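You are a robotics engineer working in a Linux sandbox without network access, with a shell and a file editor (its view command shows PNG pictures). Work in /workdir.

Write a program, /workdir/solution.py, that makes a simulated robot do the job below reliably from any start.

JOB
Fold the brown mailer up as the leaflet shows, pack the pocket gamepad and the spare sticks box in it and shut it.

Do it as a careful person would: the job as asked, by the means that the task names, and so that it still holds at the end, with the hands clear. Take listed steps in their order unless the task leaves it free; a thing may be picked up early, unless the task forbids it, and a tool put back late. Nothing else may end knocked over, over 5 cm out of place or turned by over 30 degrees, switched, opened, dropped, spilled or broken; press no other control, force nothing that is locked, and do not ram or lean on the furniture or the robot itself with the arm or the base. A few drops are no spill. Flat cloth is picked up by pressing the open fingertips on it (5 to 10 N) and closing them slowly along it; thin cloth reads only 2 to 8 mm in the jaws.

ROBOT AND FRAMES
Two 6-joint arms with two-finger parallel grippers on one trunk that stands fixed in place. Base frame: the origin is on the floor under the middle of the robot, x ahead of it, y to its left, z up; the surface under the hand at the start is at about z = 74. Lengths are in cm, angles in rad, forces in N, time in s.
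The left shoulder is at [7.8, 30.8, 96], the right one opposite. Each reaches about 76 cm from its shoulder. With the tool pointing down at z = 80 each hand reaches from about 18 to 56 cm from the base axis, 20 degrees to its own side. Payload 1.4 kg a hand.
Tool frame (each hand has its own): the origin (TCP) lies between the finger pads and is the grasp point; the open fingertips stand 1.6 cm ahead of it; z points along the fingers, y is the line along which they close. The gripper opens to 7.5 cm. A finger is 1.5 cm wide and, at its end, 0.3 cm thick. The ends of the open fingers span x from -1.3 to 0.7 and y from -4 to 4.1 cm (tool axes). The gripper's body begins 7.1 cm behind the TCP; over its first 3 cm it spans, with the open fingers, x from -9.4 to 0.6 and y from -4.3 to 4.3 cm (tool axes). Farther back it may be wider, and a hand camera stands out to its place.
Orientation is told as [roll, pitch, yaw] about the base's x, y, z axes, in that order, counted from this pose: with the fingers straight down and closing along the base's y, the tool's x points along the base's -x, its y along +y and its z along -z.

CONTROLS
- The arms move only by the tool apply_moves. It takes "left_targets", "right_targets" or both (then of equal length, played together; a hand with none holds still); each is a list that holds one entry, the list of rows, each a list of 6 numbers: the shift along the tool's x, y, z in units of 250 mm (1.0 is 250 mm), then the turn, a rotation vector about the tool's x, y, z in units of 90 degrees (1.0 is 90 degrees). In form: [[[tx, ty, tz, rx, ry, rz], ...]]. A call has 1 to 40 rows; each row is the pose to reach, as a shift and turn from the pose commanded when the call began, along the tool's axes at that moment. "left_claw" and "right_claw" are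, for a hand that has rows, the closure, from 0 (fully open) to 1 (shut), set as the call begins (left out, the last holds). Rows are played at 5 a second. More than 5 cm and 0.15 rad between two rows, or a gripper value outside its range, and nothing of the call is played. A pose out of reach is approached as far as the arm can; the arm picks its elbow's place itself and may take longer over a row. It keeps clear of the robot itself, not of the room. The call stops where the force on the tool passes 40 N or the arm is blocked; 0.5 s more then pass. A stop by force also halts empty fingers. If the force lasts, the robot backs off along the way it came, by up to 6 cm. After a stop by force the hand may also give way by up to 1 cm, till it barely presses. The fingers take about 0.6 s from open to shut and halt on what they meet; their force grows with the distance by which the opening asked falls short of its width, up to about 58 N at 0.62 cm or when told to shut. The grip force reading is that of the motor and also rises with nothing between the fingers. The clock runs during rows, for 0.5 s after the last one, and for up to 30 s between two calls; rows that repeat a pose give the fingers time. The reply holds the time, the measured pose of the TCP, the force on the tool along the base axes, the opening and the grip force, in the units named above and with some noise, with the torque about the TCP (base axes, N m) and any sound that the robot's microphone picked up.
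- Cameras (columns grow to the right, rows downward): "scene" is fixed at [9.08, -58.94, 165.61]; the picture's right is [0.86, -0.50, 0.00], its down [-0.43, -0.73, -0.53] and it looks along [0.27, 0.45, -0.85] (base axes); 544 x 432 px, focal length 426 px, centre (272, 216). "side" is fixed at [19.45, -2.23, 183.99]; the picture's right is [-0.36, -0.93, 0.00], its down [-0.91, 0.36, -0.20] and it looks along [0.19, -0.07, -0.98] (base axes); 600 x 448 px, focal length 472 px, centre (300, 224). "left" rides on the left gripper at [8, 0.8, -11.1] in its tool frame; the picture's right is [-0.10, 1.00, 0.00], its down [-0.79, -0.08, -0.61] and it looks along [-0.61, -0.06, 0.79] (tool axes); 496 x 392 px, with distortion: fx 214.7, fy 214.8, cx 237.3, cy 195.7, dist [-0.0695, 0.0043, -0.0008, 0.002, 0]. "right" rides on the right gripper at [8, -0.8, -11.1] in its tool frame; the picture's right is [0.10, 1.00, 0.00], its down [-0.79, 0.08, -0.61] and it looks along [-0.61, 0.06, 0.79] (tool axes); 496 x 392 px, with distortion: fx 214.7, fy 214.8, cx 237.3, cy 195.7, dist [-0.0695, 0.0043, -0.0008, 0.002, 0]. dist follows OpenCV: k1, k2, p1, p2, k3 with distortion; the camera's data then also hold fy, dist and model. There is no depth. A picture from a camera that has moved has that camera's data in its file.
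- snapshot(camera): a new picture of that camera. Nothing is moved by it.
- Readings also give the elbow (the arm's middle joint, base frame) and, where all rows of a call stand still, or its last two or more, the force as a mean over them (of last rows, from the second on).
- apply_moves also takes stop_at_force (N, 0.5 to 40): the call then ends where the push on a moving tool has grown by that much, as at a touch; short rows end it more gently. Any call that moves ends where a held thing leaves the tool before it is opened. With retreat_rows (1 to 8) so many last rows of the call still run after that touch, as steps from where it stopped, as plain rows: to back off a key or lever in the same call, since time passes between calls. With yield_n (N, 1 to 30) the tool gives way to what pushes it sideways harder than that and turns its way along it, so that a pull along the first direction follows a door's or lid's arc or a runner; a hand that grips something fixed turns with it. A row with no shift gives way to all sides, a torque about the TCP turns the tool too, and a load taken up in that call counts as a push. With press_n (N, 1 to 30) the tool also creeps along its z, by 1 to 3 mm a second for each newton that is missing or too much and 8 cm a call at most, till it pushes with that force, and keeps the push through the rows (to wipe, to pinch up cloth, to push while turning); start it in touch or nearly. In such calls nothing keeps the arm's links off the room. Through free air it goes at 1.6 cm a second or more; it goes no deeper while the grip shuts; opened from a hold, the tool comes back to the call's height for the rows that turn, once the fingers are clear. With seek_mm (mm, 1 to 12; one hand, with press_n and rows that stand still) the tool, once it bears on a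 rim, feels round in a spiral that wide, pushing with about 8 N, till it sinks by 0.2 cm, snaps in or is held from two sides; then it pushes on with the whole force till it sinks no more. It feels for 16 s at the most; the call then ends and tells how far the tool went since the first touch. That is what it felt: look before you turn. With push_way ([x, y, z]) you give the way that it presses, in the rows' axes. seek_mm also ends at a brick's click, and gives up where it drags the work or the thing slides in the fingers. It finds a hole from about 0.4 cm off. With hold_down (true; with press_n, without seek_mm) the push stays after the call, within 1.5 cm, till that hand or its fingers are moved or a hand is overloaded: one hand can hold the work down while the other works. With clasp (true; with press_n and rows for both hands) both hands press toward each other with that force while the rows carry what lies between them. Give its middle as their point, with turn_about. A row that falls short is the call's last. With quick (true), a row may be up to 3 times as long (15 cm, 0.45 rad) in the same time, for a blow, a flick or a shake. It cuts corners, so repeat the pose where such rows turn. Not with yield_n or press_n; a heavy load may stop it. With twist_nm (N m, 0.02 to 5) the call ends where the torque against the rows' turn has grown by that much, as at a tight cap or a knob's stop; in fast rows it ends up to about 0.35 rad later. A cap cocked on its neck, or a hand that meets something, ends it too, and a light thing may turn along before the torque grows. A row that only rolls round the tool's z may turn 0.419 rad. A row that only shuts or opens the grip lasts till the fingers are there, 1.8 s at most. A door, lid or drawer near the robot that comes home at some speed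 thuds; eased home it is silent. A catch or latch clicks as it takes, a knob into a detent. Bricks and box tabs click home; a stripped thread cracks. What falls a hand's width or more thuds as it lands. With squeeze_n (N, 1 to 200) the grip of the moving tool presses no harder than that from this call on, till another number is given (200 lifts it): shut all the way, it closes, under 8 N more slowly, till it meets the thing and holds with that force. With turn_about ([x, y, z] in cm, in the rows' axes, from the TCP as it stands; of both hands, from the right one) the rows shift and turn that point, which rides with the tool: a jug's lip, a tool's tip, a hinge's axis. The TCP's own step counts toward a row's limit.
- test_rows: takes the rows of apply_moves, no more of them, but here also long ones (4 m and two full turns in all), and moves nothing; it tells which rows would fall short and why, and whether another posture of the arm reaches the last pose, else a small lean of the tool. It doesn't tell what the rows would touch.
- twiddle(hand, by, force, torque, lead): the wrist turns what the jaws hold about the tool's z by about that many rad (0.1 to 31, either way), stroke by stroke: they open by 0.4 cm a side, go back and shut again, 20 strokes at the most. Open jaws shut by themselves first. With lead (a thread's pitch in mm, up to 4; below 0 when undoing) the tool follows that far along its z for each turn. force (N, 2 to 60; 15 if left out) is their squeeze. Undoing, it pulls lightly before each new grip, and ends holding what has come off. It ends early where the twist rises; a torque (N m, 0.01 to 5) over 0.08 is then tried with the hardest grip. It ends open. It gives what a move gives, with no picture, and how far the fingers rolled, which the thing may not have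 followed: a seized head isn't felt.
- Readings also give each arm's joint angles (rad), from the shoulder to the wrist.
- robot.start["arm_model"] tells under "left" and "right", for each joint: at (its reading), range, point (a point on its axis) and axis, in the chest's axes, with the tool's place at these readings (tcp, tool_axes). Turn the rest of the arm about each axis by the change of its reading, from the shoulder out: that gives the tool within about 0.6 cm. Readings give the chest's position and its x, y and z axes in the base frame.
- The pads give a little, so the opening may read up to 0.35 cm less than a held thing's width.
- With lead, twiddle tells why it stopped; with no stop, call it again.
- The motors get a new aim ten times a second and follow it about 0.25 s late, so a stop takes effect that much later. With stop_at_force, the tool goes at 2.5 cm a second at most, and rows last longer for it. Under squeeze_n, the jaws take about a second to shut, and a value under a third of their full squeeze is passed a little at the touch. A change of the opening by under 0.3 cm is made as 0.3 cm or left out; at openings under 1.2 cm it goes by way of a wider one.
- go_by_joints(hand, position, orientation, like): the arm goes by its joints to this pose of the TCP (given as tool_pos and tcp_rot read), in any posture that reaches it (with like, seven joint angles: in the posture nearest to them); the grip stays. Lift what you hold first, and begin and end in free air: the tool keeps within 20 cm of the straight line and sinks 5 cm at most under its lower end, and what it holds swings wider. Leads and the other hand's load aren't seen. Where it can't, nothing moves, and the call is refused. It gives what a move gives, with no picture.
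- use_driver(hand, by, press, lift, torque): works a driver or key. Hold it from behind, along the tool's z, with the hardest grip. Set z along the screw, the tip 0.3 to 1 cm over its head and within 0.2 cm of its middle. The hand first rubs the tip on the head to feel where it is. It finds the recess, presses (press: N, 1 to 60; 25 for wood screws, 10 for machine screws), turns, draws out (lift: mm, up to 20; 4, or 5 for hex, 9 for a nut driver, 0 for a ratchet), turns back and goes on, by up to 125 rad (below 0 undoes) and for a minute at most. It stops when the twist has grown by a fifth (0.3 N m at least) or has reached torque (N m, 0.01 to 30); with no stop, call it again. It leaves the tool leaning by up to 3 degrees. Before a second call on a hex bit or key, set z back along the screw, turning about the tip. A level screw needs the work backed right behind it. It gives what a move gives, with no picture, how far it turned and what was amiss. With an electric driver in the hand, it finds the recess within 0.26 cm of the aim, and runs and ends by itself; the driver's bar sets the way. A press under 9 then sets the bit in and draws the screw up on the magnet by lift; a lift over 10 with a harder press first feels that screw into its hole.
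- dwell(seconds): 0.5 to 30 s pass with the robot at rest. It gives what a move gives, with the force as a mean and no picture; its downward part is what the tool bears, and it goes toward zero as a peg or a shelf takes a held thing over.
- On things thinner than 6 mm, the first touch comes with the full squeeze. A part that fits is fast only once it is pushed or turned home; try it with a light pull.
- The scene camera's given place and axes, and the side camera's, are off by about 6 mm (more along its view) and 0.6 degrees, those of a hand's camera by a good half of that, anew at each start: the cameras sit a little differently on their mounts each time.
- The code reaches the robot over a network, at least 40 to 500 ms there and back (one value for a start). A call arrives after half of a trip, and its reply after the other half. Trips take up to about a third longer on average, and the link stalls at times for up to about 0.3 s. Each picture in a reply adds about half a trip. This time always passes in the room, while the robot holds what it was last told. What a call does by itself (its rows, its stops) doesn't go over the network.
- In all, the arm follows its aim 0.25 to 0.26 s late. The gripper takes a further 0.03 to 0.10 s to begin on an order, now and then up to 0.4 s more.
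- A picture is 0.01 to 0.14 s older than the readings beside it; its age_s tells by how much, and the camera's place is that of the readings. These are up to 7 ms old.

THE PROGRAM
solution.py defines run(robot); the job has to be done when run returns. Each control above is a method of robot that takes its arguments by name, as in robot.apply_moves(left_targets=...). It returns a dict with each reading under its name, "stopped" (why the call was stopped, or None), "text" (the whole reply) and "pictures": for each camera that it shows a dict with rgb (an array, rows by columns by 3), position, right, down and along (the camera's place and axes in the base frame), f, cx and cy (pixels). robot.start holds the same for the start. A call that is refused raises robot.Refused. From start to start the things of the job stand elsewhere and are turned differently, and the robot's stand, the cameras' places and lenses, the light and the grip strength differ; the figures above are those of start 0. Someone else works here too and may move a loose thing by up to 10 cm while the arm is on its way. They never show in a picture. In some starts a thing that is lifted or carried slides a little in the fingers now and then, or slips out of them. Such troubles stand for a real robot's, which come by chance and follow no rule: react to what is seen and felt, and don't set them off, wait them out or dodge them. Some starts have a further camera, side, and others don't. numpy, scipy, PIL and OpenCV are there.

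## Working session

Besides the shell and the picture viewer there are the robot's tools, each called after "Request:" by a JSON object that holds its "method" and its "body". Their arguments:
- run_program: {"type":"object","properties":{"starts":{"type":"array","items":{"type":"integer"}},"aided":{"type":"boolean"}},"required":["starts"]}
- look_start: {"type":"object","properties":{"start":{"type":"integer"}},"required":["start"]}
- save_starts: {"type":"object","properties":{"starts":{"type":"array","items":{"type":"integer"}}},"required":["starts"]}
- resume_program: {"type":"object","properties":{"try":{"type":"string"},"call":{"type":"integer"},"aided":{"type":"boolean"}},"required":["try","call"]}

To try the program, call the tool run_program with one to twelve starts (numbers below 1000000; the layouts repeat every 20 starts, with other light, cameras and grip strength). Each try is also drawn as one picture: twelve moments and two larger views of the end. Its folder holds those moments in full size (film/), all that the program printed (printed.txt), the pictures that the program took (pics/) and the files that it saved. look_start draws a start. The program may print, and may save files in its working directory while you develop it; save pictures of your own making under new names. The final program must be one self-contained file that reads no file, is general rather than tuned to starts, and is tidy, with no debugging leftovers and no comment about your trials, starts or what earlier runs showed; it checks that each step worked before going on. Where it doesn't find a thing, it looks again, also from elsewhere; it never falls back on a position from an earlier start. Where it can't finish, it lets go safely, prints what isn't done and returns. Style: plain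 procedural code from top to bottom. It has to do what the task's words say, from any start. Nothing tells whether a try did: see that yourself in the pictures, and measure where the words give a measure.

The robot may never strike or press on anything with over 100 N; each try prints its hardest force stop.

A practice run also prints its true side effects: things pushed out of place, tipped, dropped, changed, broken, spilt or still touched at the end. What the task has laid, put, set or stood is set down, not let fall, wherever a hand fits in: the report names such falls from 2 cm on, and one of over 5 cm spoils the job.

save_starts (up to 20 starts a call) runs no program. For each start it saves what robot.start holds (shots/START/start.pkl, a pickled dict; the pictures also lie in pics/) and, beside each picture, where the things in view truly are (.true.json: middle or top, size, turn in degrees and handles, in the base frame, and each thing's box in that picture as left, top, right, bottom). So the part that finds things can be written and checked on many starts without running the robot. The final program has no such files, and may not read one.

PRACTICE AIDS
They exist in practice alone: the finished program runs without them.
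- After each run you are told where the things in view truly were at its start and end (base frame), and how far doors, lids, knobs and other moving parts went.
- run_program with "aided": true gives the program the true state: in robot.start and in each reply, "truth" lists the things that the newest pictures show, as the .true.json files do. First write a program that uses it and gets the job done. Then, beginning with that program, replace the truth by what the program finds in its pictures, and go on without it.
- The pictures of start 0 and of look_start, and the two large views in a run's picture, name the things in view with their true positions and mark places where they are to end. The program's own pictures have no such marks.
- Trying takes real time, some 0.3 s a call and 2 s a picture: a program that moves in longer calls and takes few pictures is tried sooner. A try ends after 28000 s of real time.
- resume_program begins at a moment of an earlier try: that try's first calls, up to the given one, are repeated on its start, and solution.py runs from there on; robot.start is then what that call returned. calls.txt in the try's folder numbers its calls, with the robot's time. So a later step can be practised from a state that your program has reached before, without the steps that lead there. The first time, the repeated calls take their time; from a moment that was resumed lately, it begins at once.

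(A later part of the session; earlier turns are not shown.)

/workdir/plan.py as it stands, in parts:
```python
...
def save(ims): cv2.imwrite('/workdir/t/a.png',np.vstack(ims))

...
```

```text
truly, parts that move: brown mailer left front ear turns from 90 (shut) to 0 (open) degrees: -0 at the start, -29 to 151.4 on the way, 89.5 at the end; brown mailer right inner wall turns from 90 (shut) to 0 (open) degrees: 0 at the start, -0.1 to 108.9 on the way, 97.6 at the end; brown mailer left inner wall turns from 90 (shut) to 0 (open) degrees: 0 at the start, 0 to 111.5 on the way, 97.6 at the end; brown mailer left wall top turns from 90 (shut) to 0 (open) degrees: 0 at the start, 0 to 96.3 on the way, 81.7 at the end; brown mailer right wall top turns from 90 (shut) to 0 (open) degrees: 0 at the start, -0.8 to 98.4 on the way, 81.6 at the end; brown mailer right outer wall turns from 90 (shut) to 0 (open) degrees: -0 at the start, -0 to 90.4 on the way, 89.6 at the end; brown mailer right front ear turns from 90 (shut) to 0 (open) degrees: -0 at the start, -29 to 146.6 on the way, 89.5 at the end; brown mailer right back ear turns from 90 (shut) to 0 (open) degrees: 0 at the start, -6.4 to 161.1 on the way, 89.5 at the end
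lift the front wall: stopped in row 3 (left hand): the force on the tool passed its limit at 40 N (the readings are from after the stop); the commanded pose is now the measured one; trying again
The mailer is folded, packed and shut.

start 917: the program ran to its end; ended at 932 s after 484 calls; force stops 1, the hardest at 40 N; side effects: none; picture: runs/087_start917/film.png
truly, at the start (base frame, cm): brown mailer middle [28.5, 13.5, 74.1], turned -89.0 degrees; pocket gamepad middle [48.2, 31.8, 74.8], turned 142.0 degrees; brown mailer inside top [28.9, 13.5, 74.3], turned -89.0 degrees; spare sticks box middle [47.9, -12.1, 75.0], turned -92.0 degrees; battery cell middle [46.3, -34.4, 74.9], turned -90.0 degrees; battery cell middle [50.3, -34.4, 74.9], turned -90.0 degrees; lower shell middle [48.1, -52.0, 75.8], turned -90.0 degrees; inner parts tray middle [51.5, -34.4, 74.4], turned -90.0 degrees; speaker middle [53.7, -34.4, 74.9], turned -90.0 degrees; brown mailer left inner wall middle [28.2, 33.4, 74.1], turned to 0.0 degrees (shut 90.0, open 0.0); rumble motor middle [57.1, -37.0, 75.4], turned -90.0 degrees; rumble motor middle [57.1, -31.8, 75.4], turned -90.0 degrees; brown mailer left wall top middle [28.3, 29.9, 74.1], turned to 0.0 degrees (shut 90.0, open 0.0); brown mailer left front ear middle [19.7, 25.3, 74.1], turned to -0.0 degrees (shut 90.0, open 0.0); brown mailer left outer wall middle [28.3, 26.5, 74.1], turned to -0.0 degrees (shut 90.0, open 0.0); direction pad middle [46.7, -66.9, 75.4], turned -90.0 degrees
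truly, at the end (base frame, cm): brown mailer middle [39.2, 5.7, 74.1], turned -87.0 degrees; pocket gamepad middle [40.4, 5.8, 75.1], turned 91.0 degrees; brown mailer inside top [39.6, 5.7, 74.3], turned -87.0 degrees; spare sticks box middle [40.3, 4.5, 77.0], turned -88.0 degrees; brown mailer left wall top middle [38.8, 15.2, 80.5], turned to 81.6 degrees (shut 90.0, open 0.0); brown mailer right wall top middle [39.6, -3.9, 80.5], turned to 81.9 degrees (shut 90.0, open 0.0); brown mailer left outer wall middle [38.7, 15.5, 77.3], turned to 89.6 degrees (shut 90.0, open 0.0); brown mailer left inner wall middle [38.8, 14.8, 77.5], turned to 97.7 degrees (shut 90.0, open 0.0); brown mailer left front ear middle [35.6, 15.0, 77.2], turned to 89.5 degrees (shut 90.0, open 0.0); brown mailer left lid wing middle [38.9, 14.2, 77.9], turned to 92.5 degrees (shut 90.0, open 0.0); brown mailer left back ear middle [41.8, 15.3, 77.1], turned to 89.5 degrees (shut 90.0, open 0.0); brown mailer right outer wall middle [39.6, -4.2, 77.3], turned to 89.6 degrees (shut 90.0, open 0.0); brown mailer right front ear middle [36.4, -4.0, 77.2], turned to 89.5 degrees (shut 90.0, open 0.0); brown mailer right inner wall middle [39.6, -3.5, 77.4], turned to 97.4 degrees (shut 90.0, open 0.0); brown mailer right lid wing middle [39.7, -2.9, 77.9], turned to 92.1 degrees (shut 90.0, open 0.0); brown mailer right back ear middle [42.7, -3.7, 77.1], turned to 89.5 degrees (shut 90.0, open 0.0)
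truly, parts that move: brown mailer left inner wall turns from 90 (shut) to 0 (open) degrees: 0 at the start, 0 to 111.8 on the way, 97.7 at the end; brown mailer left wall top turns from 90 (shut) to 0 (open) degrees: 0 at the start, 0 to 98.7 on the way, 81.6 at the end; brown mailer left front ear turns from 90 (shut) to 0 (open) degrees: -0 at the start, -28.6 to 147.1 on the way, 89.5 at the end; brown mailer left outer wall turns from 90 (shut) to 0 (open) degrees: -0 at the start, -0 to 90.6 on the way, 89.6 at the end; brown mailer right inner wall turns from 90 (shut) to 0 (open) degrees: 0 at the start, 0 to 108.9 on the way, 97.4 at the end; brown mailer right wall top turns from 90 (shut) to 0 (open) degrees: 0 at the start, -0.8 to 98.6 on the way, 81.9 at the end; brown mailer right outer wall turns from 90 (shut) to 0 (open) degrees: -0 at the start, -0 to 90.4 on the way, 89.6 at the end; brown mailer right back ear turns from 90 (shut) to 0 (open) degrees: 0 at the start, -6.6 to 157.2 on the way, 89.5 at the end
lift the back wall: stopped in row 19 (left hand): the force on the tool passed its limit at 40 N (the readings are from after the stop); the commanded pose is now the measured one; trying again
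The mailer is folded, packed and shut.

start 938: the program ran to its end; ended at 926 s after 461 calls; force stops 0; side effects: none; picture: runs/087_start938/film.png
truly, at the start (base frame, cm): brown mailer middle [28.4, 1.3, 74.1], turned -125.0 degrees; pocket gamepad middle [43.6, 31.4, 74.8], turned -162.0 degrees; brown mailer inside top [28.8, 1.1, 74.3], turned -125.0 degrees; spare sticks box middle [47.0, -27.1, 75.0], turned -96.0 degrees; brown mailer right outer wall middle [20.9, -9.3, 74.1], turned to -0.0 degrees (shut 90.0, open 0.0); brown mailer right back ear middle [28.6, -13.5, 74.1], turned to 0.0 degrees (shut 90.0, open 0.0); brown mailer right wall top middle [18.9, -12.1, 74.1], turned to 0.0 degrees (shut 90.0, open 0.0); brown mailer right inner wall middle [17.0, -15.0, 74.1], turned to 0.0 degrees (shut 90.0, open 0.0); brown mailer right front ear middle [14.4, -3.5, 74.1], turned to -0.0 degrees (shut 90.0, open 0.0); brown mailer back wall middle [35.6, -3.7, 74.1], turned to -0.0 degrees (shut 90.0, open 0.0); brown mailer right lid wing middle [36.4, -17.8, 74.1], turned to 0.0 degrees (shut 90.0, open 0.0); brown mailer front wall middle [21.3, 6.4, 74.1], turned to 0.0 degrees (shut 90.0, open 0.0); brown mailer lid middle [42.7, -8.7, 74.1], turned to -0.0 degrees (shut 90.0, open 0.0); brown mailer left back ear middle [42.4, 6.1, 74.1], turned to 0.0 degrees (shut 90.0, open 0.0); brown mailer left outer wall middle [35.9, 12.0, 74.1], turned to -0.0 degrees (shut 90.0, open 0.0); brown mailer tuck flap middle [49.5, -13.5, 74.1], turned to -0.0 degrees (shut 90.0, open 0.0)
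truly, at the end (base frame, cm): brown mailer middle [40.6, -1.0, 74.1], turned -89.0 degrees; pocket gamepad middle [41.9, -0.4, 75.1], turned 92.0 degrees; brown mailer inside top [41.0, -1.0, 74.3], turned -89.0 degrees; spare sticks box middle [41.7, -1.8, 77.0], turned -89.0 degrees; brown mailer left wall top middle [40.5, 8.5, 80.4], turned to 90.6 degrees (shut 90.0, open 0.0); brown mailer right wall top middle [40.8, -10.5, 80.5], turned to 81.8 degrees (shut 90.0, open 0.0); brown mailer left outer wall middle [40.5, 8.9, 77.3], turned to 89.6 degrees (shut 90.0, open 0.0); brown mailer left front ear middle [37.3, 8.5, 77.2], turned to 89.5 degrees (shut 90.0, open 0.0); brown mailer right outer wall middle [40.8, -10.8, 77.3], turned to 89.6 degrees (shut 90.0, open 0.0); brown mailer right front ear middle [37.6, -10.6, 77.2], turned to 89.5 degrees (shut 90.0, open 0.0); brown mailer left inner wall middle [40.5, 8.2, 77.3], turned to 88.8 degrees (shut 90.0, open 0.0); brown mailer left lid wing middle [40.6, 7.6, 77.9], turned to 92.3 degrees (shut 90.0, open 0.0); brown mailer right inner wall middle [40.8, -10.1, 77.4], turned to 97.5 degrees (shut 90.0, open 0.0); brown mailer right lid wing middle [40.9, -9.6, 77.9], turned to 92.7 degrees (shut 90.0, open 0.0); brown mailer left back ear middle [43.6, 8.6, 77.1], turned to 89.5 degrees (shut 90.0, open 0.0); brown mailer right back ear middle [43.9, -10.4, 77.1], turned to 89.5 degrees (shut 90.0, open 0.0)
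truly, parts that move: brown mailer right outer wall turns from 90 (shut) to 0 (open) degrees: -0 at the start, -0 to 90.4 on the way, 89.6 at the end; brown mailer right back ear turns from 90 (shut) to 0 (open) degrees: 0 at the start, -6.2 to 152.7 on the way, 89.5 at the end; brown mailer right wall top turns from 90 (shut) to 0 (open) degrees: 0 at the start, 0 to 100.1 on the way, 81.8 at the end; brown mailer right inner wall turns from 90 (shut) to 0 (open) degrees: 0 at the start, -0.1 to 105.1 on the way, 97.5 at the end; brown mailer right front ear turns from 90 (shut) to 0 (open) degrees: -0 at the start, -29.4 to 147.4 on the way, 89.5 at the end; brown mailer back wall turns from 90 (shut) to 0 (open) degrees: -0 at the start, -0 to 95.4 on the way, 91.1 at the end; brown mailer right lid wing turns from 90 (shut) to 0 (open) degrees: 0 at the start, -1.2 to 169.1 on the way, 92.7 at the end; brown mailer front wall turns from 90 (shut) to 0 (open) degrees: 0 at the start, 0 to 147.6 on the way, 89.3 at the end
The mailer is folded, packed and shut.

start 959: the program ran to its end; ended at 804 s after 479 calls; force stops 0; side effects: none; picture: runs/087_start959/film.png
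truly, at the start (base frame, cm): brown mailer middle [33.3, 7.1, 74.1], turned -84.0 degrees; pocket gamepad middle [50.5, 32.4, 74.8], turned -11.0 degrees; brown mailer inside top [33.7, 7.1, 74.3], turned -84.0 degrees; spare sticks box middle [51.0, -17.7, 75.0], turned -86.0 degrees; battery cell middle [51.3, -39.4, 74.9], turned -90.0 degrees; lower shell middle [53.1, -57.0, 75.8], turned -90.0 degrees; battery cell middle [55.3, -39.4, 74.9], turned -90.0 degrees; inner parts tray middle [56.5, -39.4, 74.4], turned -90.0 degrees; speaker middle [58.7, -39.4, 74.9], turned -90.0 degrees; rumble motor middle [62.1, -42.0, 75.4], turned -90.0 degrees; brown mailer left inner wall middle [31.3, 26.9, 74.1], turned to 0.0 degrees (shut 90.0, open 0.0); rumble motor middle [62.1, -36.8, 75.4], turned -90.0 degrees; direction pad middle [51.7, -71.9, 75.4], turned -90.0 degrees; brown mailer left wall top middle [31.6, 23.5, 74.1], turned to 0.0 degrees (shut 90.0, open 0.0); brown mailer left outer wall middle [32.0, 20.0, 74.1], turned to -0.0 degrees (shut 90.0, open 0.0); brown mailer left front ear middle [23.4, 18.1, 74.1], turned to -0.0 degrees (shut 90.0, open 0.0)
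truly, at the end (base frame, cm): brown mailer middle [38.4, 2.8, 74.1], turned -91.0 degrees; pocket gamepad middle [39.8, 3.5, 75.1], turned -90.0 degrees; brown mailer inside top [38.8, 2.8, 74.3], turned -91.0 degrees; spare sticks box middle [39.6, 1.8, 77.0], turned -94.0 degrees; brown mailer right wall top middle [38.3, -6.7, 80.5], turned to 81.7 degrees (shut 90.0, open 0.0); brown mailer left wall top middle [38.5, 12.4, 80.5], turned to 81.2 degrees (shut 90.0, open 0.0); brown mailer right outer wall middle [38.3, -7.0, 77.3], turned to 89.6 degrees (shut 90.0, open 0.0); brown mailer left outer wall middle [38.5, 12.7, 77.3], turned to 89.6 degrees (shut 90.0, open 0.0); brown mailer right front ear middle [35.1, -6.6, 77.2], turned to 89.5 degrees (shut 90.0, open 0.0); brown mailer right inner wall middle [38.3, -6.3, 77.4], turned to 97.6 degrees (shut 90.0, open 0.0); brown mailer right lid wing middle [38.4, -5.8, 77.9], turned to 91.0 degrees (shut 90.0, open 0.0); brown mailer left inner wall middle [38.5, 12.0, 77.5], turned to 98.1 degrees (shut 90.0, open 0.0); brown mailer left front ear middle [35.3, 12.4, 77.2], turned to 89.5 degrees (shut 90.0, open 0.0); brown mailer left lid wing middle [38.6, 11.5, 77.9], turned to 90.6 degrees (shut 90.0, open 0.0); brown mailer right back ear middle [41.4, -6.7, 77.1], turned to 89.5 degrees (shut 90.0, open 0.0); brown mailer left back ear middle [41.6, 12.3, 77.1], turned to 89.5 degrees (shut 90.0, open 0.0)
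truly, parts that move: brown mailer left inner wall turns from 90 (shut) to 0 (open) degrees: 0 at the start, 0 to 111.1 on the way, 98.1 at the end; brown mailer left wall top turns from 90 (shut) to 0 (open) degrees: 0 at the start, 0 to 94.8 on the way, 81.2 at the end; brown mailer left outer wall turns from 90 (shut) to 0 (open) degrees: -0 at the start, -0 to 90.5 on the way, 89.6 at the end; brown mailer left front ear turns from 90 (shut) to 0 (open) degrees: -0 at the start, -27.3 to 147.4 on the way, 89.5 at the end; brown mailer right inner wall turns from 90 (shut) to 0 (open) degrees: 0 at the start, 0 to 108.7 on the way, 97.6 at the end; brown mailer right wall top turns from 90 (shut) to 0 (open) degrees: 0 at the start, -0.8 to 98.5 on the way, 81.7 at the end; brown mailer right outer wall turns from 90 (shut) to 0 (open) degrees: -0 at the start, -0 to 90.4 on the way, 89.6 at the end; brown mailer right front ear turns from 90 (shut) to 0 (open) degrees: -0 at the start, -27.3 to 149.2 on the way, 89.5 at the end
The mailer is folded, packed and shut.

start 980: the program ran to its end; ended at 979 s after 472 calls; force stops 0; side effects: none; picture: runs/087_start980/film.png
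truly, at the start (base frame, cm): brown mailer middle [34.0, -6.4, 74.1], turned -78.0 degrees; pocket gamepad middle [46.7, 14.8, 74.8], turned -161.0 degrees; brown mailer inside top [34.4, -6.3, 74.3], turned -78.0 degrees; spare sticks box middle [49.3, -37.7, 75.0], turned -107.0 degrees; battery cell middle [46.3, -54.4, 74.9], turned -90.0 degrees; battery cell middle [50.3, -54.4, 74.9], turned -90.0 degrees; inner parts tray middle [51.5, -54.4, 74.4], turned -90.0 degrees; lower shell middle [48.0, -72.0, 75.8], turned -90.0 degrees; speaker middle [53.7, -54.4, 74.9], turned -90.0 degrees; brown mailer left inner wall middle [29.9, 13.1, 74.1], turned to 0.0 degrees (shut 90.0, open 0.0); rumble motor middle [57.1, -57.0, 75.4], turned -90.0 degrees; rumble motor middle [57.1, -51.8, 75.4], turned -90.0 degrees; brown mailer left wall top middle [30.6, 9.7, 74.1], turned to 0.0 degrees (shut 90.0, open 0.0); brown mailer right inner wall middle [38.1, -25.9, 74.1], turned to 0.0 degrees (shut 90.0, open 0.0); brown mailer left outer wall middle [31.3, 6.3, 74.1], turned to -0.0 degrees (shut 90.0, open 0.0); direction pad middle [46.7, -86.9, 75.4], turned -90.0 degrees
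truly, at the end (base frame, cm): brown mailer middle [38.6, -5.8, 74.1], turned -89.0 degrees; pocket gamepad middle [39.6, -5.3, 75.1], turned 92.0 degrees; brown mailer inside top [39.0, -5.8, 74.3], turned -89.0 degrees; spare sticks box middle [39.6, -6.9, 77.0], turned -91.0 degrees; brown mailer right wall top middle [38.7, -15.3, 80.5], turned to 80.9 degrees (shut 90.0, open 0.0); brown mailer left wall top middle [38.5, 3.7, 80.5], turned to 82.3 degrees (shut 90.0, open 0.0); brown mailer left outer wall middle [38.5, 4.1, 77.3], turned to 89.6 degrees (shut 90.0, open 0.0); brown mailer right outer wall middle [38.7, -15.7, 77.3], turned to 89.6 degrees (shut 90.0, open 0.0); brown mailer left front ear middle [35.3, 3.7, 77.2], turned to 89.5 degrees (shut 90.0, open 0.0); brown mailer right front ear middle [35.5, -15.3, 77.2], turned to 89.5 degrees (shut 90.0, open 0.0); brown mailer left inner wall middle [38.5, 3.3, 77.4], turned to 97.0 degrees (shut 90.0, open 0.0); brown mailer right inner wall middle [38.7, -14.9, 77.5], turned to 98.4 degrees (shut 90.0, open 0.0); brown mailer right lid wing middle [38.8, -14.4, 77.9], turned to 92.7 degrees (shut 90.0, open 0.0); brown mailer left lid wing middle [38.6, 2.8, 77.9], turned to 93.2 degrees (shut 90.0, open 0.0); brown mailer right back ear middle [41.8, -15.3, 77.1], turned to 89.5 degrees (shut 90.0, open 0.0); brown mailer left back ear middle [41.6, 3.7, 77.1], turned to 89.5 degrees (shut 90.0, open 0.0)
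truly, parts that move: brown mailer left inner wall turns from 90 (shut) to 0 (open) degrees: 0 at the start, 0 to 110.9 on the way, 97 at the end; brown mailer left wall top turns from 90 (shut) to 0 (open) degrees: 0 at the start, -0.8 to 98.2 on the way, 82.3 at the end; brown mailer right inner wall turns from 90 (shut) to 0 (open) degrees: 0 at the start, 0 to 106.7 on the way, 98.4 at the end; brown mailer left outer wall turns from 90 (shut) to 0 (open) degrees: -0 at the start, -0.1 to 90.4 on the way, 89.6 at the end; brown mailer left back ear turns from 90 (shut) to 0 (open) degrees: 0 at the start, -6.2 to 156.8 on the way, 89.5 at the end; brown mailer left front ear turns from 90 (shut) to 0 (open) degrees: -0 at the start, -26.1 to 146.2 on the way, 89.5 at the end; brown mailer left lid wing turns from 90 (shut) to 0 (open) degrees: 0 at the start, -1.8 to 168.7 on the way, 93.2 at the end; brown mailer back wall turns from 90 (shut) to 0 (open) degrees: -0 at the start, -0 to 92.8 on the way, 91.1 at the end
The mailer is folded, packed and shut.

start 1001: the program ran to its end; ended at 885 s after 532 calls; force stops 2, the hardest at 40 N; side effects: none; picture: runs/087_start1001/film.png
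truly, at the start (base frame, cm): brown mailer middle [38.1, -2.0, 74.1], turned -115.0 degrees; pocket gamepad middle [49.6, 25.4, 74.8], turned -104.0 degrees; brown mailer inside top [38.4, -2.2, 74.3], turned -115.0 degrees; spare sticks box middle [53.9, -32.0, 75.0], turned -121.0 degrees; brown mailer right outer wall middle [32.5, -13.8, 74.1], turned to -0.0 degrees (shut 90.0, open 0.0); brown mailer right wall top middle [31.1, -16.9, 74.1], turned to 0.0 degrees (shut 90.0, open 0.0); brown mailer right inner wall middle [29.6, -20.0, 74.1], turned to 0.0 degrees (shut 90.0, open 0.0); brown mailer right front ear middle [25.1, -9.2, 74.1], turned to -0.0 degrees (shut 90.0, open 0.0); brown mailer right back ear middle [40.8, -16.5, 74.1], turned to 0.0 degrees (shut 90.0, open 0.0); brown mailer front wall middle [30.1, 1.7, 74.1], turned to 0.0 degrees (shut 90.0, open 0.0); brown mailer back wall middle [46.1, -5.8, 74.1], turned to -0.0 degrees (shut 90.0, open 0.0); brown mailer right lid wing middle [49.2, -19.4, 74.1], turned to 0.0 degrees (shut 90.0, open 0.0); brown mailer lid middle [53.9, -9.4, 74.1], turned to -0.0 degrees (shut 90.0, open 0.0); brown mailer left outer wall middle [43.6, 9.8, 74.1], turned to -0.0 degrees (shut 90.0, open 0.0); brown mailer left front ear middle [35.4, 12.5, 74.1], turned to -0.0 degrees (shut 90.0, open 0.0); brown mailer left back ear middle [51.0, 5.2, 74.1], turned to 0.0 degrees (shut 90.0, open 0.0)
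truly, at the end (base frame, cm): brown mailer middle [40.2, -4.3, 74.1], turned -89.0 degrees; pocket gamepad middle [41.3, -3.4, 75.1], turned -88.0 degrees; brown mailer inside top [40.6, -4.3, 74.3], turned -89.0 degrees; spare sticks box middle [41.5, -5.0, 77.0], turned -90.0 degrees; brown mailer left wall top middle [40.0, 5.2, 80.5], turned to 83.7 degrees (shut 90.0, open 0.0); brown mailer right wall top middle [40.3, -13.8, 80.4], turned to 91.5 degrees (shut 90.0, open 0.0); brown mailer left outer wall middle [40.0, 5.6, 77.3], turned to 89.6 degrees (shut 90.0, open 0.0); brown mailer left front ear middle [36.8, 5.2, 77.2], turned to 89.5 degrees (shut 90.0, open 0.0); brown mailer left inner wall middle [40.0, 4.9, 77.4], turned to 95.6 degrees (shut 90.0, open 0.0); brown mailer left lid wing middle [40.1, 4.4, 77.9], turned to 91.6 degrees (shut 90.0, open 0.0); brown mailer right outer wall middle [40.3, -14.1, 77.3], turned to 89.6 degrees (shut 90.0, open 0.0); brown mailer left back ear middle [43.1, 5.3, 77.1], turned to 89.5 degrees (shut 90.0, open 0.0); brown mailer right front ear middle [37.1, -13.8, 77.2], turned to 89.5 degrees (shut 90.0, open 0.0); brown mailer right inner wall middle [40.3, -13.4, 77.3], turned to 87.8 degrees (shut 90.0, open 0.0); brown mailer right lid wing middle [40.4, -12.9, 77.9], turned to 92.3 degrees (shut 90.0, open 0.0); brown mailer right back ear middle [43.4, -13.7, 77.1], turned to 89.5 degrees (shut 90.0, open 0.0)
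truly, parts that move: brown mailer right outer wall turns from 90 (shut) to 0 (open) degrees: -0 at the start, -0 to 90.4 on the way, 89.6 at the end; brown mailer right wall top turns from 90 (shut) to 0 (open) degrees: 0 at the start, 0 to 99.3 on the way, 91.5 at the end; brown mailer right inner wall turns from 90 (shut) to 0 (open) degrees: 0 at the start, 0 to 109.3 on the way, 87.8 at the end; brown mailer right front ear turns from 90 (shut) to 0 (open) degrees: -0 at the start, -21.8 to 144.2 on the way, 89.5 at the end; brown mailer right back ear turns from 90 (shut) to 0 (open) degrees: 0 at the start, -6.8 to 153.8 on the way, 89.5 at the end; brown mailer front wall turns from 90 (shut) to 0 (open) degrees: 0 at the start, 0 to 144.5 on the way, 89.2 at the end; brown mailer back wall turns from 90 (shut) to 0 (open) degrees: -0 at the start, -0 to 91.2 on the way, 91.2 at the end; brown mailer right lid wing turns from 90 (shut) to 0 (open) degrees: 0 at the start, -1.5 to 169.2 on the way, 92.3 at the end
lift the front wall: stopped in row 19 (right hand): the force on the tool passed its limit at 40 N (the readings are from after the stop); the commanded pose is now the measured one; trying again
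latch the right side wall: stopped in row 1 (left hand): the force on the tool passed its limit at 40 N (the readings are from after the stop); the commanded pose is now the measured one; trying again
The mailer is folded, packed and shut.

start 1022: the program ran to its end; ended at 860 s after 454 calls; force stops 0; side effects: none; picture: runs/087_start1022/film.png
truly, at the start (base frame, cm): brown mailer middle [27.3, 9.7, 74.1], turned -103.0 degrees; pocket gamepad middle [41.6, 34.6, 74.8], turned 82.0 degrees; brown mailer inside top [27.6, 9.6, 74.3], turned -103.0 degrees; spare sticks box middle [40.7, -21.1, 75.0], turned -69.0 degrees; brown mailer right outer wall middle [24.4, -3.0, 74.1], turned to -0.0 degrees (shut 90.0, open 0.0); brown mailer right wall top middle [23.7, -6.4, 74.1], turned to 0.0 degrees (shut 90.0, open 0.0); brown mailer right back ear middle [33.1, -3.9, 74.1], turned to 0.0 degrees (shut 90.0, open 0.0); brown mailer right inner wall middle [22.9, -9.7, 74.1], turned to 0.0 degrees (shut 90.0, open 0.0); brown mailer right front ear middle [16.2, -0.1, 74.1], turned to -0.0 degrees (shut 90.0, open 0.0); brown mailer back wall middle [35.9, 7.8, 74.1], turned to -0.0 degrees (shut 90.0, open 0.0); brown mailer right lid wing middle [41.9, -4.9, 74.1], turned to 0.0 degrees (shut 90.0, open 0.0); brown mailer left wall top middle [30.8, 25.8, 74.1], turned to 0.0 degrees (shut 90.0, open 0.0); brown mailer left outer wall middle [30.1, 22.4, 74.1], turned to -0.0 degrees (shut 90.0, open 0.0); brown mailer left inner wall middle [31.6, 29.1, 74.1], turned to 0.0 degrees (shut 90.0, open 0.0); brown mailer front wall middle [18.7, 11.6, 74.1], turned to 0.0 degrees (shut 90.0, open 0.0); brown mailer left back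 ear middle [38.3, 19.5, 74.1], turned to 0.0 degrees (shut 90.0, open 0.0)
truly, at the end (base frame, cm): brown mailer middle [38.8, 3.4, 74.1], turned -89.0 degrees; pocket gamepad middle [40.1, 4.1, 75.1], turned 92.0 degrees; spare sticks box middle [40.3, 2.5, 77.0], turned -92.0 degrees; brown mailer left wall top middle [38.6, 12.9, 80.5], turned to 81.8 degrees (shut 90.0, open 0.0); brown mailer right wall top middle [38.9, -6.1, 80.5], turned to 81.1 degrees (shut 90.0, open 0.0); brown mailer left outer wall middle [38.6, 13.3, 77.3], turned to 89.6 degrees (shut 90.0, open 0.0); brown mailer left front ear middle [35.5, 12.9, 77.2], turned to 89.5 degrees (shut 90.0, open 0.0); brown mailer left inner wall middle [38.7, 12.6, 77.4], turned to 97.5 degrees (shut 90.0, open 0.0); brown mailer left lid wing middle [38.8, 12.0, 77.9], turned to 93.5 degrees (shut 90.0, open 0.0); brown mailer left back ear middle [41.7, 13.0, 77.1], turned to 89.5 degrees (shut 90.0, open 0.0); brown mailer right outer wall middle [38.9, -6.4, 77.3], turned to 89.6 degrees (shut 90.0, open 0.0); brown mailer right front ear middle [35.7, -6.1, 77.2], turned to 89.5 degrees (shut 90.0, open 0.0); brown mailer right inner wall middle [38.9, -5.7, 77.5], turned to 98.2 degrees (shut 90.0, open 0.0); brown mailer right lid wing middle [39.0, -5.2, 77.9], turned to 91.2 degrees (shut 90.0, open 0.0); brown mailer lid middle [38.8, 3.4, 80.2], turned to 91.3 degrees (shut 90.0, open 0.0); battery cell middle [41.3, -39.4, 74.9], turned -90.0 degrees
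truly, parts that move: brown mailer right outer wall turns from 90 (shut) to 0 (open) degrees: -0 at the start, -0 to 90.5 on the way, 89.6 at the end; brown mailer right wall top turns from 90 (shut) to 0 (open) degrees: 0 at the start, -0.8 to 99.8 on the way, 81.1 at the end; brown mailer right back ear turns from 90 (shut) to 0 (open) degrees: 0 at the start, -6.2 to 160 on the way, 89.5 at the end; brown mailer right inner wall turns from 90 (shut) to 0 (open) degrees: 0 at the start, 0 to 108.8 on the way, 98.2 at the end; brown mailer right front ear turns from 90 (shut) to 0 (open) degrees: -0 at the start, -27.3 to 149.5 on the way, 89.5 at the end; brown mailer back wall turns from 90 (shut) to 0 (open) degrees: -0 at the start, -0 to 92.7 on the way, 91.2 at the end; brown mailer right lid wing turns from 90 (shut) to 0 (open) degrees: 0 at the start, -1.2 to 166.7 on the way, 91.2 at the end; brown mailer left wall top turns from 90 (shut) to 0 (open) degrees: 0 at the start, 0 to 98.5 on the way, 81.8 at the end
The mailer is folded, packed and shut.

start 1043: the program ran to its end; ended at 845 s after 441 calls; force stops 0; side effects: none; picture: runs/087_start1043/film.png
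truly, at the start (base frame, cm): brown mailer middle [32.8, -2.6, 74.1], turned -99.0 degrees; pocket gamepad middle [52.0, 27.9, 74.8], turned 0.0 degrees; brown mailer inside top [33.2, -2.6, 74.3], turned -99.0 degrees; spare sticks box middle [52.6, -31.2, 75.0], turned -73.0 degrees; brown mailer right outer wall middle [30.7, -15.4, 74.1], turned to -0.0 degrees (shut 90.0, open 0.0); brown mailer right wall top middle [30.1, -18.8, 74.1], turned to 0.0 degrees (shut 90.0, open 0.0); brown mailer right front ear middle [22.3, -13.0, 74.1], turned to -0.0 degrees (shut 90.0, open 0.0); brown mailer right back ear middle [39.4, -15.8, 74.1], turned to 0.0 degrees (shut 90.0, open 0.0); brown mailer right inner wall middle [29.6, -22.2, 74.1], turned to 0.0 degrees (shut 90.0, open 0.0); brown mailer front wall middle [24.1, -1.2, 74.1], turned to 0.0 degrees (shut 90.0, open 0.0); brown mailer back wall middle [41.5, -4.0, 74.1], turned to -0.0 degrees (shut 90.0, open 0.0); brown mailer right lid wing middle [48.3, -16.3, 74.1], turned to 0.0 degrees (shut 90.0, open 0.0); brown mailer lid middle [50.0, -5.4, 74.1], turned to -0.0 degrees (shut 90.0, open 0.0); brown mailer left outer wall middle [34.9, 10.3, 74.1], turned to -0.0 degrees (shut 90.0, open 0.0); brown mailer left front ear middle [26.2, 10.7, 74.1], turned to -0.0 degrees (shut 90.0, open 0.0); brown mailer left back ear middle [43.3, 7.9, 74.1], turned to 0.0 degrees (shut 90.0, open 0.0)
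truly, at the end (base frame, cm): brown mailer middle [38.0, -4.5, 74.1], turned -88.0 degrees; pocket gamepad middle [39.4, -4.5, 75.1], turned -88.0 degrees; brown mailer inside top [38.4, -4.5, 74.3], turned -88.0 degrees; spare sticks box middle [39.2, -5.5, 76.9], turned -88.0 degrees; brown mailer left wall top middle [37.7, 5.0, 80.5], turned to 81.1 degrees (shut 90.0, open 0.0); brown mailer right wall top middle [38.4, -14.1, 80.5], turned to 81.5 degrees (shut 90.0, open 0.0); brown mailer left outer wall middle [37.7, 5.3, 77.3], turned to 89.6 degrees (shut 90.0, open 0.0); brown mailer right outer wall middle [38.4, -14.4, 77.3], turned to 89.6 degrees (shut 90.0, open 0.0); brown mailer left front ear middle [34.5, 4.8, 77.2], turned to 89.5 degrees (shut 90.0, open 0.0); brown mailer left inner wall middle [37.7, 4.6, 77.5], turned to 98.2 degrees (shut 90.0, open 0.0); brown mailer left lid wing middle [37.8, 4.1, 77.9], turned to 91.3 degrees (shut 90.0, open 0.0); brown mailer right inner wall middle [38.4, -13.7, 77.5], turned to 97.8 degrees (shut 90.0, open 0.0); brown mailer right lid wing middle [38.5, -13.2, 77.9], turned to 92.1 degrees (shut 90.0, open 0.0); brown mailer right front ear middle [35.2, -14.2, 77.2], turned to 89.5 degrees (shut 90.0, open 0.0); brown mailer right back ear middle [41.5, -13.9, 77.1], turned to 89.5 degrees (shut 90.0, open 0.0); brown mailer left back ear middle [40.8, 5.1, 77.1], turned to 89.5 degrees (shut 90.0, open 0.0)
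truly, parts that move: brown mailer right outer wall turns from 90 (shut) to 0 (open) degrees: -0 at the start, -0 to 90.4 on the way, 89.6 at the end; brown mailer right wall top turns from 90 (shut) to 0 (open) degrees: 0 at the start, 0 to 99.8 on the way, 81.5 at the end; brown mailer right front ear turns from 90 (shut) to 0 (open) degrees: -0 at the start, -27.9 to 150.8 on the way, 89.5 at the end; brown mailer right back ear turns from 90 (shut) to 0 (open) degrees: 0 at the start, -0.9 to 152.1 on the way, 89.5 at the end; brown mailer right inner wall turns from 90 (shut) to 0 (open) degrees: 0 at the start, -0.1 to 108.2 on the way, 97.8 at the end; brown mailer front wall turns from 90 (shut) to 0 (open) degrees: 0 at the start, 0 to 147.2 on the way, 89.3 at the end; brown mailer back wall turns from 90 (shut) to 0 (open) degrees: -0 at the start, -0 to 94.3 on the way, 91.1 at the end; brown mailer right lid wing turns from 90 (shut) to 0 (open) degrees: 0 at the start, -3.4 to 168.3 on the way, 92.1 at the end
The mailer is folded, packed and shut.

start 1064: the program ran to its end; ended at 793 s after 470 calls; force stops 1, the hardest at 40 N; side effects: none; picture: runs/087_start1064/film.png
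truly, at the start (base frame, cm): brown mailer middle [36.5, 8.2, 74.1], turned -95.0 degrees; pocket gamepad middle [54.1, 38.7, 74.8], turned 122.0 degrees; brown mailer inside top [36.9, 8.1, 74.3], turned -95.0 degrees; spare sticks box middle [49.8, -18.0, 75.0], turned -78.0 degrees; brown mailer right front ear middle [26.9, -3.0, 74.1], turned to -0.0 degrees (shut 90.0, open 0.0); brown mailer right outer wall middle [35.4, -4.8, 74.1], turned to -0.0 degrees (shut 90.0, open 0.0); brown mailer right wall top middle [35.1, -8.2, 74.1], turned to 0.0 degrees (shut 90.0, open 0.0); brown mailer right inner wall middle [34.8, -11.7, 74.1], turned to 0.0 degrees (shut 90.0, open 0.0); brown mailer front wall middle [27.8, 8.9, 74.1], turned to 0.0 degrees (shut 90.0, open 0.0); brown mailer right back ear middle [44.1, -4.5, 74.1], turned to 0.0 degrees (shut 90.0, open 0.0); brown mailer back wall middle [45.3, 7.4, 74.1], turned to -0.0 degrees (shut 90.0, open 0.0); brown mailer right lid wing middle [53.0, -4.3, 74.1], turned to 0.0 degrees (shut 90.0, open 0.0); brown mailer left front ear middle [29.0, 20.9, 74.1], turned to -0.0 degrees (shut 90.0, open 0.0); brown mailer left outer wall middle [37.7, 21.1, 74.1], turned to -0.0 degrees (shut 90.0, open 0.0); brown mailer lid middle [53.9, 6.7, 74.1], turned to -0.0 degrees (shut 90.0, open 0.0); brown mailer left inner wall middle [38.3, 28.0, 74.1], turned to 0.0 degrees (shut 90.0, open 0.0)
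truly, at the end (base frame, cm): brown mailer middle [39.3, 2.4, 74.1], turned -88.0 degrees; pocket gamepad middle [40.7, 2.8, 75.1], turned 92.0 degrees; spare sticks box middle [40.4, 1.6, 76.9], turned -90.0 degrees; brown mailer left wall top middle [39.0, 11.9, 80.5], turned to 80.9 degrees (shut 90.0, open 0.0); brown mailer right wall top middle [39.5, -7.1, 80.5], turned to 82.8 degrees (shut 90.0, open 0.0); brown mailer left outer wall middle [39.0, 12.2, 77.3], turned to 89.6 degrees (shut 90.0, open 0.0); brown mailer left front ear middle [35.8, 11.8, 77.2], turned to 89.5 degrees (shut 90.0, open 0.0); brown mailer left inner wall middle [39.0, 11.5, 77.5], turned to 98.4 degrees (shut 90.0, open 0.0); brown mailer left lid wing middle [39.1, 11.0, 77.9], turned to 90.9 degrees (shut 90.0, open 0.0); brown mailer left back ear middle [42.1, 12.0, 77.1], turned to 89.5 degrees (shut 90.0, open 0.0); brown mailer right outer wall middle [39.6, -7.5, 77.3], turned to 89.6 degrees (shut 90.0, open 0.0); brown mailer right front ear middle [36.4, -7.2, 77.2], turned to 89.5 degrees (shut 90.0, open 0.0); brown mailer right inner wall middle [39.5, -6.8, 77.4], turned to 96.5 degrees (shut 90.0, open 0.0); brown mailer right lid wing middle [39.6, -6.3, 77.9], turned to 90.1 degrees (shut 90.0, open 0.0); brown mailer lid middle [39.3, 2.4, 80.2], turned to 91.3 degrees (shut 90.0, open 0.0); brown mailer front wall middle [33.6, 2.2, 77.3], turned to 89.2 degrees (shut 90.0, open 0.0)
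truly, parts that move: brown mailer right front ear turns from 90 (shut) to 0 (open) degrees: -0 at the start, -27.9 to 143.4 on the way, 89.5 at the end; brown mailer right outer wall turns from 90 (shut) to 0 (open) degrees: -0 at the start, -0.1 to 90.5 on the way, 89.6 at the end; brown mailer right wall top turns from 90 (shut) to 0 (open) degrees: 0 at the start, -0.9 to 100.1 on the way, 82.8 at the end; brown mailer right inner wall turns from 90 (shut) to 0 (open) degrees: 0 at the start, -0.1 to 104.5 on the way, 96.5 at the end; brown mailer front wall turns from 90 (shut) to 0 (open) degrees: 0 at the start, 0 to 147.1 on the way, 89.2 at the end; brown mailer right back ear turns from 90 (shut) to 0 (open) degrees: 0 at the start, -6.6 to 153.7 on the way, 89.5 at the end; brown mailer back wall turns from 90 (shut) to 0 (open) degrees: -0 at the start, -0 to 94.9 on the way, 91.1 at the end; brown mailer right lid wing turns from 90 (shut) to 0 (open) degrees: 0 at the start, -1.9 to 165.2 on the way, 90.1 at the end
lift the front wall: stopped in row 20 (left hand): the force on the tool passed its limit at 40 N (the readings are from after the stop); the commanded pose is now the measured one; trying again
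The mailer is folded, packed and shut.

start 1085: the program ran to its end; ended at 813 s after 427 calls; force stops 0; side effects: none; picture: runs/087_start1085/film.png
truly, at the start (base frame, cm): brown mailer middle [34.6, -3.9, 74.1], turned -81.0 degrees; pocket gamepad middle [52.9, 24.2, 74.8], turned 139.0 degrees; brown mailer inside top [35.0, -3.8, 74.3], turned -81.0 degrees; spare sticks box middle [51.3, -30.2, 75.0], turned -90.0 degrees; brown mailer left inner wall middle [31.7, 15.8, 74.1], turned to 0.0 degrees (shut 90.0, open 0.0); battery cell middle [51.3, -49.4, 74.9], turned -90.0 degrees; brown mailer right inner wall middle [37.6, -23.6, 74.1], turned to 0.0 degrees (shut 90.0, open 0.0); brown mailer left wall top middle [32.2, 12.4, 74.1], turned to 0.0 degrees (shut 90.0, open 0.0); battery cell middle [55.3, -49.4, 74.9], turned -90.0 degrees; inner parts tray middle [56.5, -49.4, 74.4], turned -90.0 degrees; brown mailer right wall top middle [37.1, -20.2, 74.1], turned to 0.0 degrees (shut 90.0, open 0.0); brown mailer right front ear middle [27.8, -17.0, 74.1], turned to -0.0 degrees (shut 90.0, open 0.0); lower shell middle [53.1, -67.0, 75.8], turned -90.0 degrees; brown mailer left outer wall middle [32.7, 9.0, 74.1], turned to -0.0 degrees (shut 90.0, open 0.0); speaker middle [58.7, -49.4, 74.9], turned -90.0 degrees; brown mailer right outer wall middle [36.6, -16.7, 74.1], turned to -0.0 degrees (shut 90.0, open 0.0)
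truly, at the end (base frame, cm): brown mailer middle [37.9, -4.0, 74.1], turned -89.0 degrees; pocket gamepad middle [39.7, -3.2, 75.1], turned 92.0 degrees; brown mailer inside top [38.3, -4.0, 74.3], turned -89.0 degrees; spare sticks box middle [39.0, -4.9, 77.0], turned -90.0 degrees; brown mailer left wall top middle [37.8, 5.5, 80.5], turned to 81.3 degrees (shut 90.0, open 0.0); brown mailer right wall top middle [38.1, -13.5, 80.5], turned to 81.5 degrees (shut 90.0, open 0.0); brown mailer left outer wall middle [37.8, 5.9, 77.3], turned to 89.6 degrees (shut 90.0, open 0.0); brown mailer left inner wall middle [37.8, 5.2, 77.5], turned to 98.0 degrees (shut 90.0, open 0.0); brown mailer left front ear middle [34.6, 5.5, 77.2], turned to 89.5 degrees (shut 90.0, open 0.0); brown mailer left lid wing middle [37.9, 4.6, 77.9], turned to 92.1 degrees (shut 90.0, open 0.0); brown mailer left back ear middle [40.9, 5.6, 77.1], turned to 89.5 degrees (shut 90.0, open 0.0); brown mailer right outer wall middle [38.1, -13.8, 77.3], turned to 89.6 degrees (shut 90.0, open 0.0); brown mailer right inner wall middle [38.1, -13.1, 77.5], turned to 97.7 degrees (shut 90.0, open 0.0); brown mailer right lid wing middle [38.2, -12.6, 77.9], turned to 92.4 degrees (shut 90.0, open 0.0); brown mailer right front ear middle [34.9, -13.5, 77.2], turned to 89.5 degrees (shut 90.0, open 0.0); brown mailer right back ear middle [41.2, -13.4, 77.1], turned to 89.5 degrees (shut 90.0, open 0.0)
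truly, parts that move: brown mailer left inner wall turns from 90 (shut) to 0 (open) degrees: 0 at the start, 0 to 110.4 on the way, 98 at the end; brown mailer right inner wall turns from 90 (shut) to 0 (open) degrees: 0 at the start, -0.1 to 107.6 on the way, 97.7 at the end; brown mailer left wall top turns from 90 (shut) to 0 (open) degrees: 0 at the start, -0.8 to 97.9 on the way, 81.3 at the end; brown mailer right wall top turns from 90 (shut) to 0 (open) degrees: 0 at the start, 0 to 98.8 on the way, 81.5 at the end; brown mailer right front ear turns from 90 (shut) to 0 (open) degrees: -0 at the start, -35.1 to 149.4 on the way, 89.5 at the end; brown mailer left outer wall turns from 90 (shut) to 0 (open) degrees: -0 at the start, -0.1 to 90.5 on the way, 89.6 at the end; brown mailer right outer wall turns from 90 (shut) to 0 (open) degrees: -0 at the start, -0 to 90.4 on the way, 89.6 at the end; brown mailer left front ear turns from 90 (shut) to 0 (open) degrees: -0 at the start, -35.1 to 149.2 on the way, 89.5 at the end
The mailer is folded, packed and shut.
```

```bash
cd /workdir && cmp solution.py old/solution_v11.py && echo same && wc -l solution.py && ls runs | tail -14 && ls runs/087_start854 runs/087_start854/film
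```

```text
same
1549 solution.py
085_start833
086_start749
087_start1001
087_start1022
087_start1043
087_start1064
087_start1085
087_start854
087_start875
087_start896
087_start917
087_start938
087_start959
087_start980
runs/087_start854:
calls.txt
film
film.png
pics
printed.txt
solution.py

runs/087_start854/film:
00_0s.png
01_37s.png
02_67s.png
03_106s.png
04_137s.png
05_196s.png
06_250s.png
07_367s.png
08_453s.png
09_627s.png
10_742s.png
11_838s.png
```

```bash
cd /workdir && python3 - <<'E'
from PIL import Image, ImageDraw
import glob
ds=sorted(glob.glob('runs/087_start*'))
ims=[]
for d in ds:
    f=sorted(glob.glob(d+'/film/11_*.png'))[0]
    im=Image.open(f).convert('RGB'); print(d,im.size)
    im=im.resize((480,int(480*im.size[1]/im.size[0])))
    ImageDraw.Draw(im).text((5,5),d,fill=(255,0,0))
    ims.append(im)
w,h=ims[0].size
M=Image.new('RGB',(4*w,3*h))
for i,im in enumerate(ims): M.paste(im,((i%4)*w,(i//4)*h))
M.save('/tmp/end087.png')
E
for d in runs/087_start*; do cmp $d/solution.py solution.py; echo $d: $(tail -2 $d/printed.txt); done
```

```text
runs/087_start1001 (640, 400)
runs/087_start1022 (640, 400)
runs/087_start1043 (640, 400)
runs/087_start1064 (640, 400)
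runs/087_start1085 (640, 400)
runs/087_start854 (640, 400)
runs/087_start875 (640, 400)
runs/087_start896 (640, 400)
runs/087_start917 (640, 400)
runs/087_start938 (640, 400)
runs/087_start959 (640, 400)
runs/087_start980 (640, 400)
runs/087_start1001: latch the right side wall: stopped in row 1 (left hand): the force on the tool passed its limit at 40 N (the readings are from after the stop); the commanded pose is now the measured one; trying again The mailer is folded, packed and shut.
runs/087_start1022: The mailer is folded, packed and shut.
runs/087_start1043: The mailer is folded, packed and shut.
runs/087_start1064: lift the front wall: stopped in row 20 (left hand): the force on the tool passed its limit at 40 N (the readings are from after the stop); the commanded pose is now the measured one; trying again The mailer is folded, packed and shut.
runs/087_start1085: The mailer is folded, packed and shut.
runs/087_start854: The mailer is folded, packed and shut.
runs/087_start875: lift the front wall: stopped in row 4 (right hand): the force on the tool passed its limit at 40 N (the readings are from after the stop); the commanded pose is now the measured one; trying again The mailer is folded, packed and shut.
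runs/087_start896: lift the front wall: stopped in row 3 (left hand): the force on the tool passed its limit at 40 N (the readings are from after the stop); the commanded pose is now the measured one; trying again The mailer is folded, packed and shut.
runs/087_start917: lift the back wall: stopped in row 19 (left hand): the force on the tool passed its limit at 40 N (the readings are from after the stop); the commanded pose is now the measured one; trying again The mailer is folded, packed and shut.
runs/087_start938: The mailer is folded, packed and shut.
runs/087_start959: The mailer is folded, packed and shut.
runs/087_start980: The mailer is folded, packed and shut.
```

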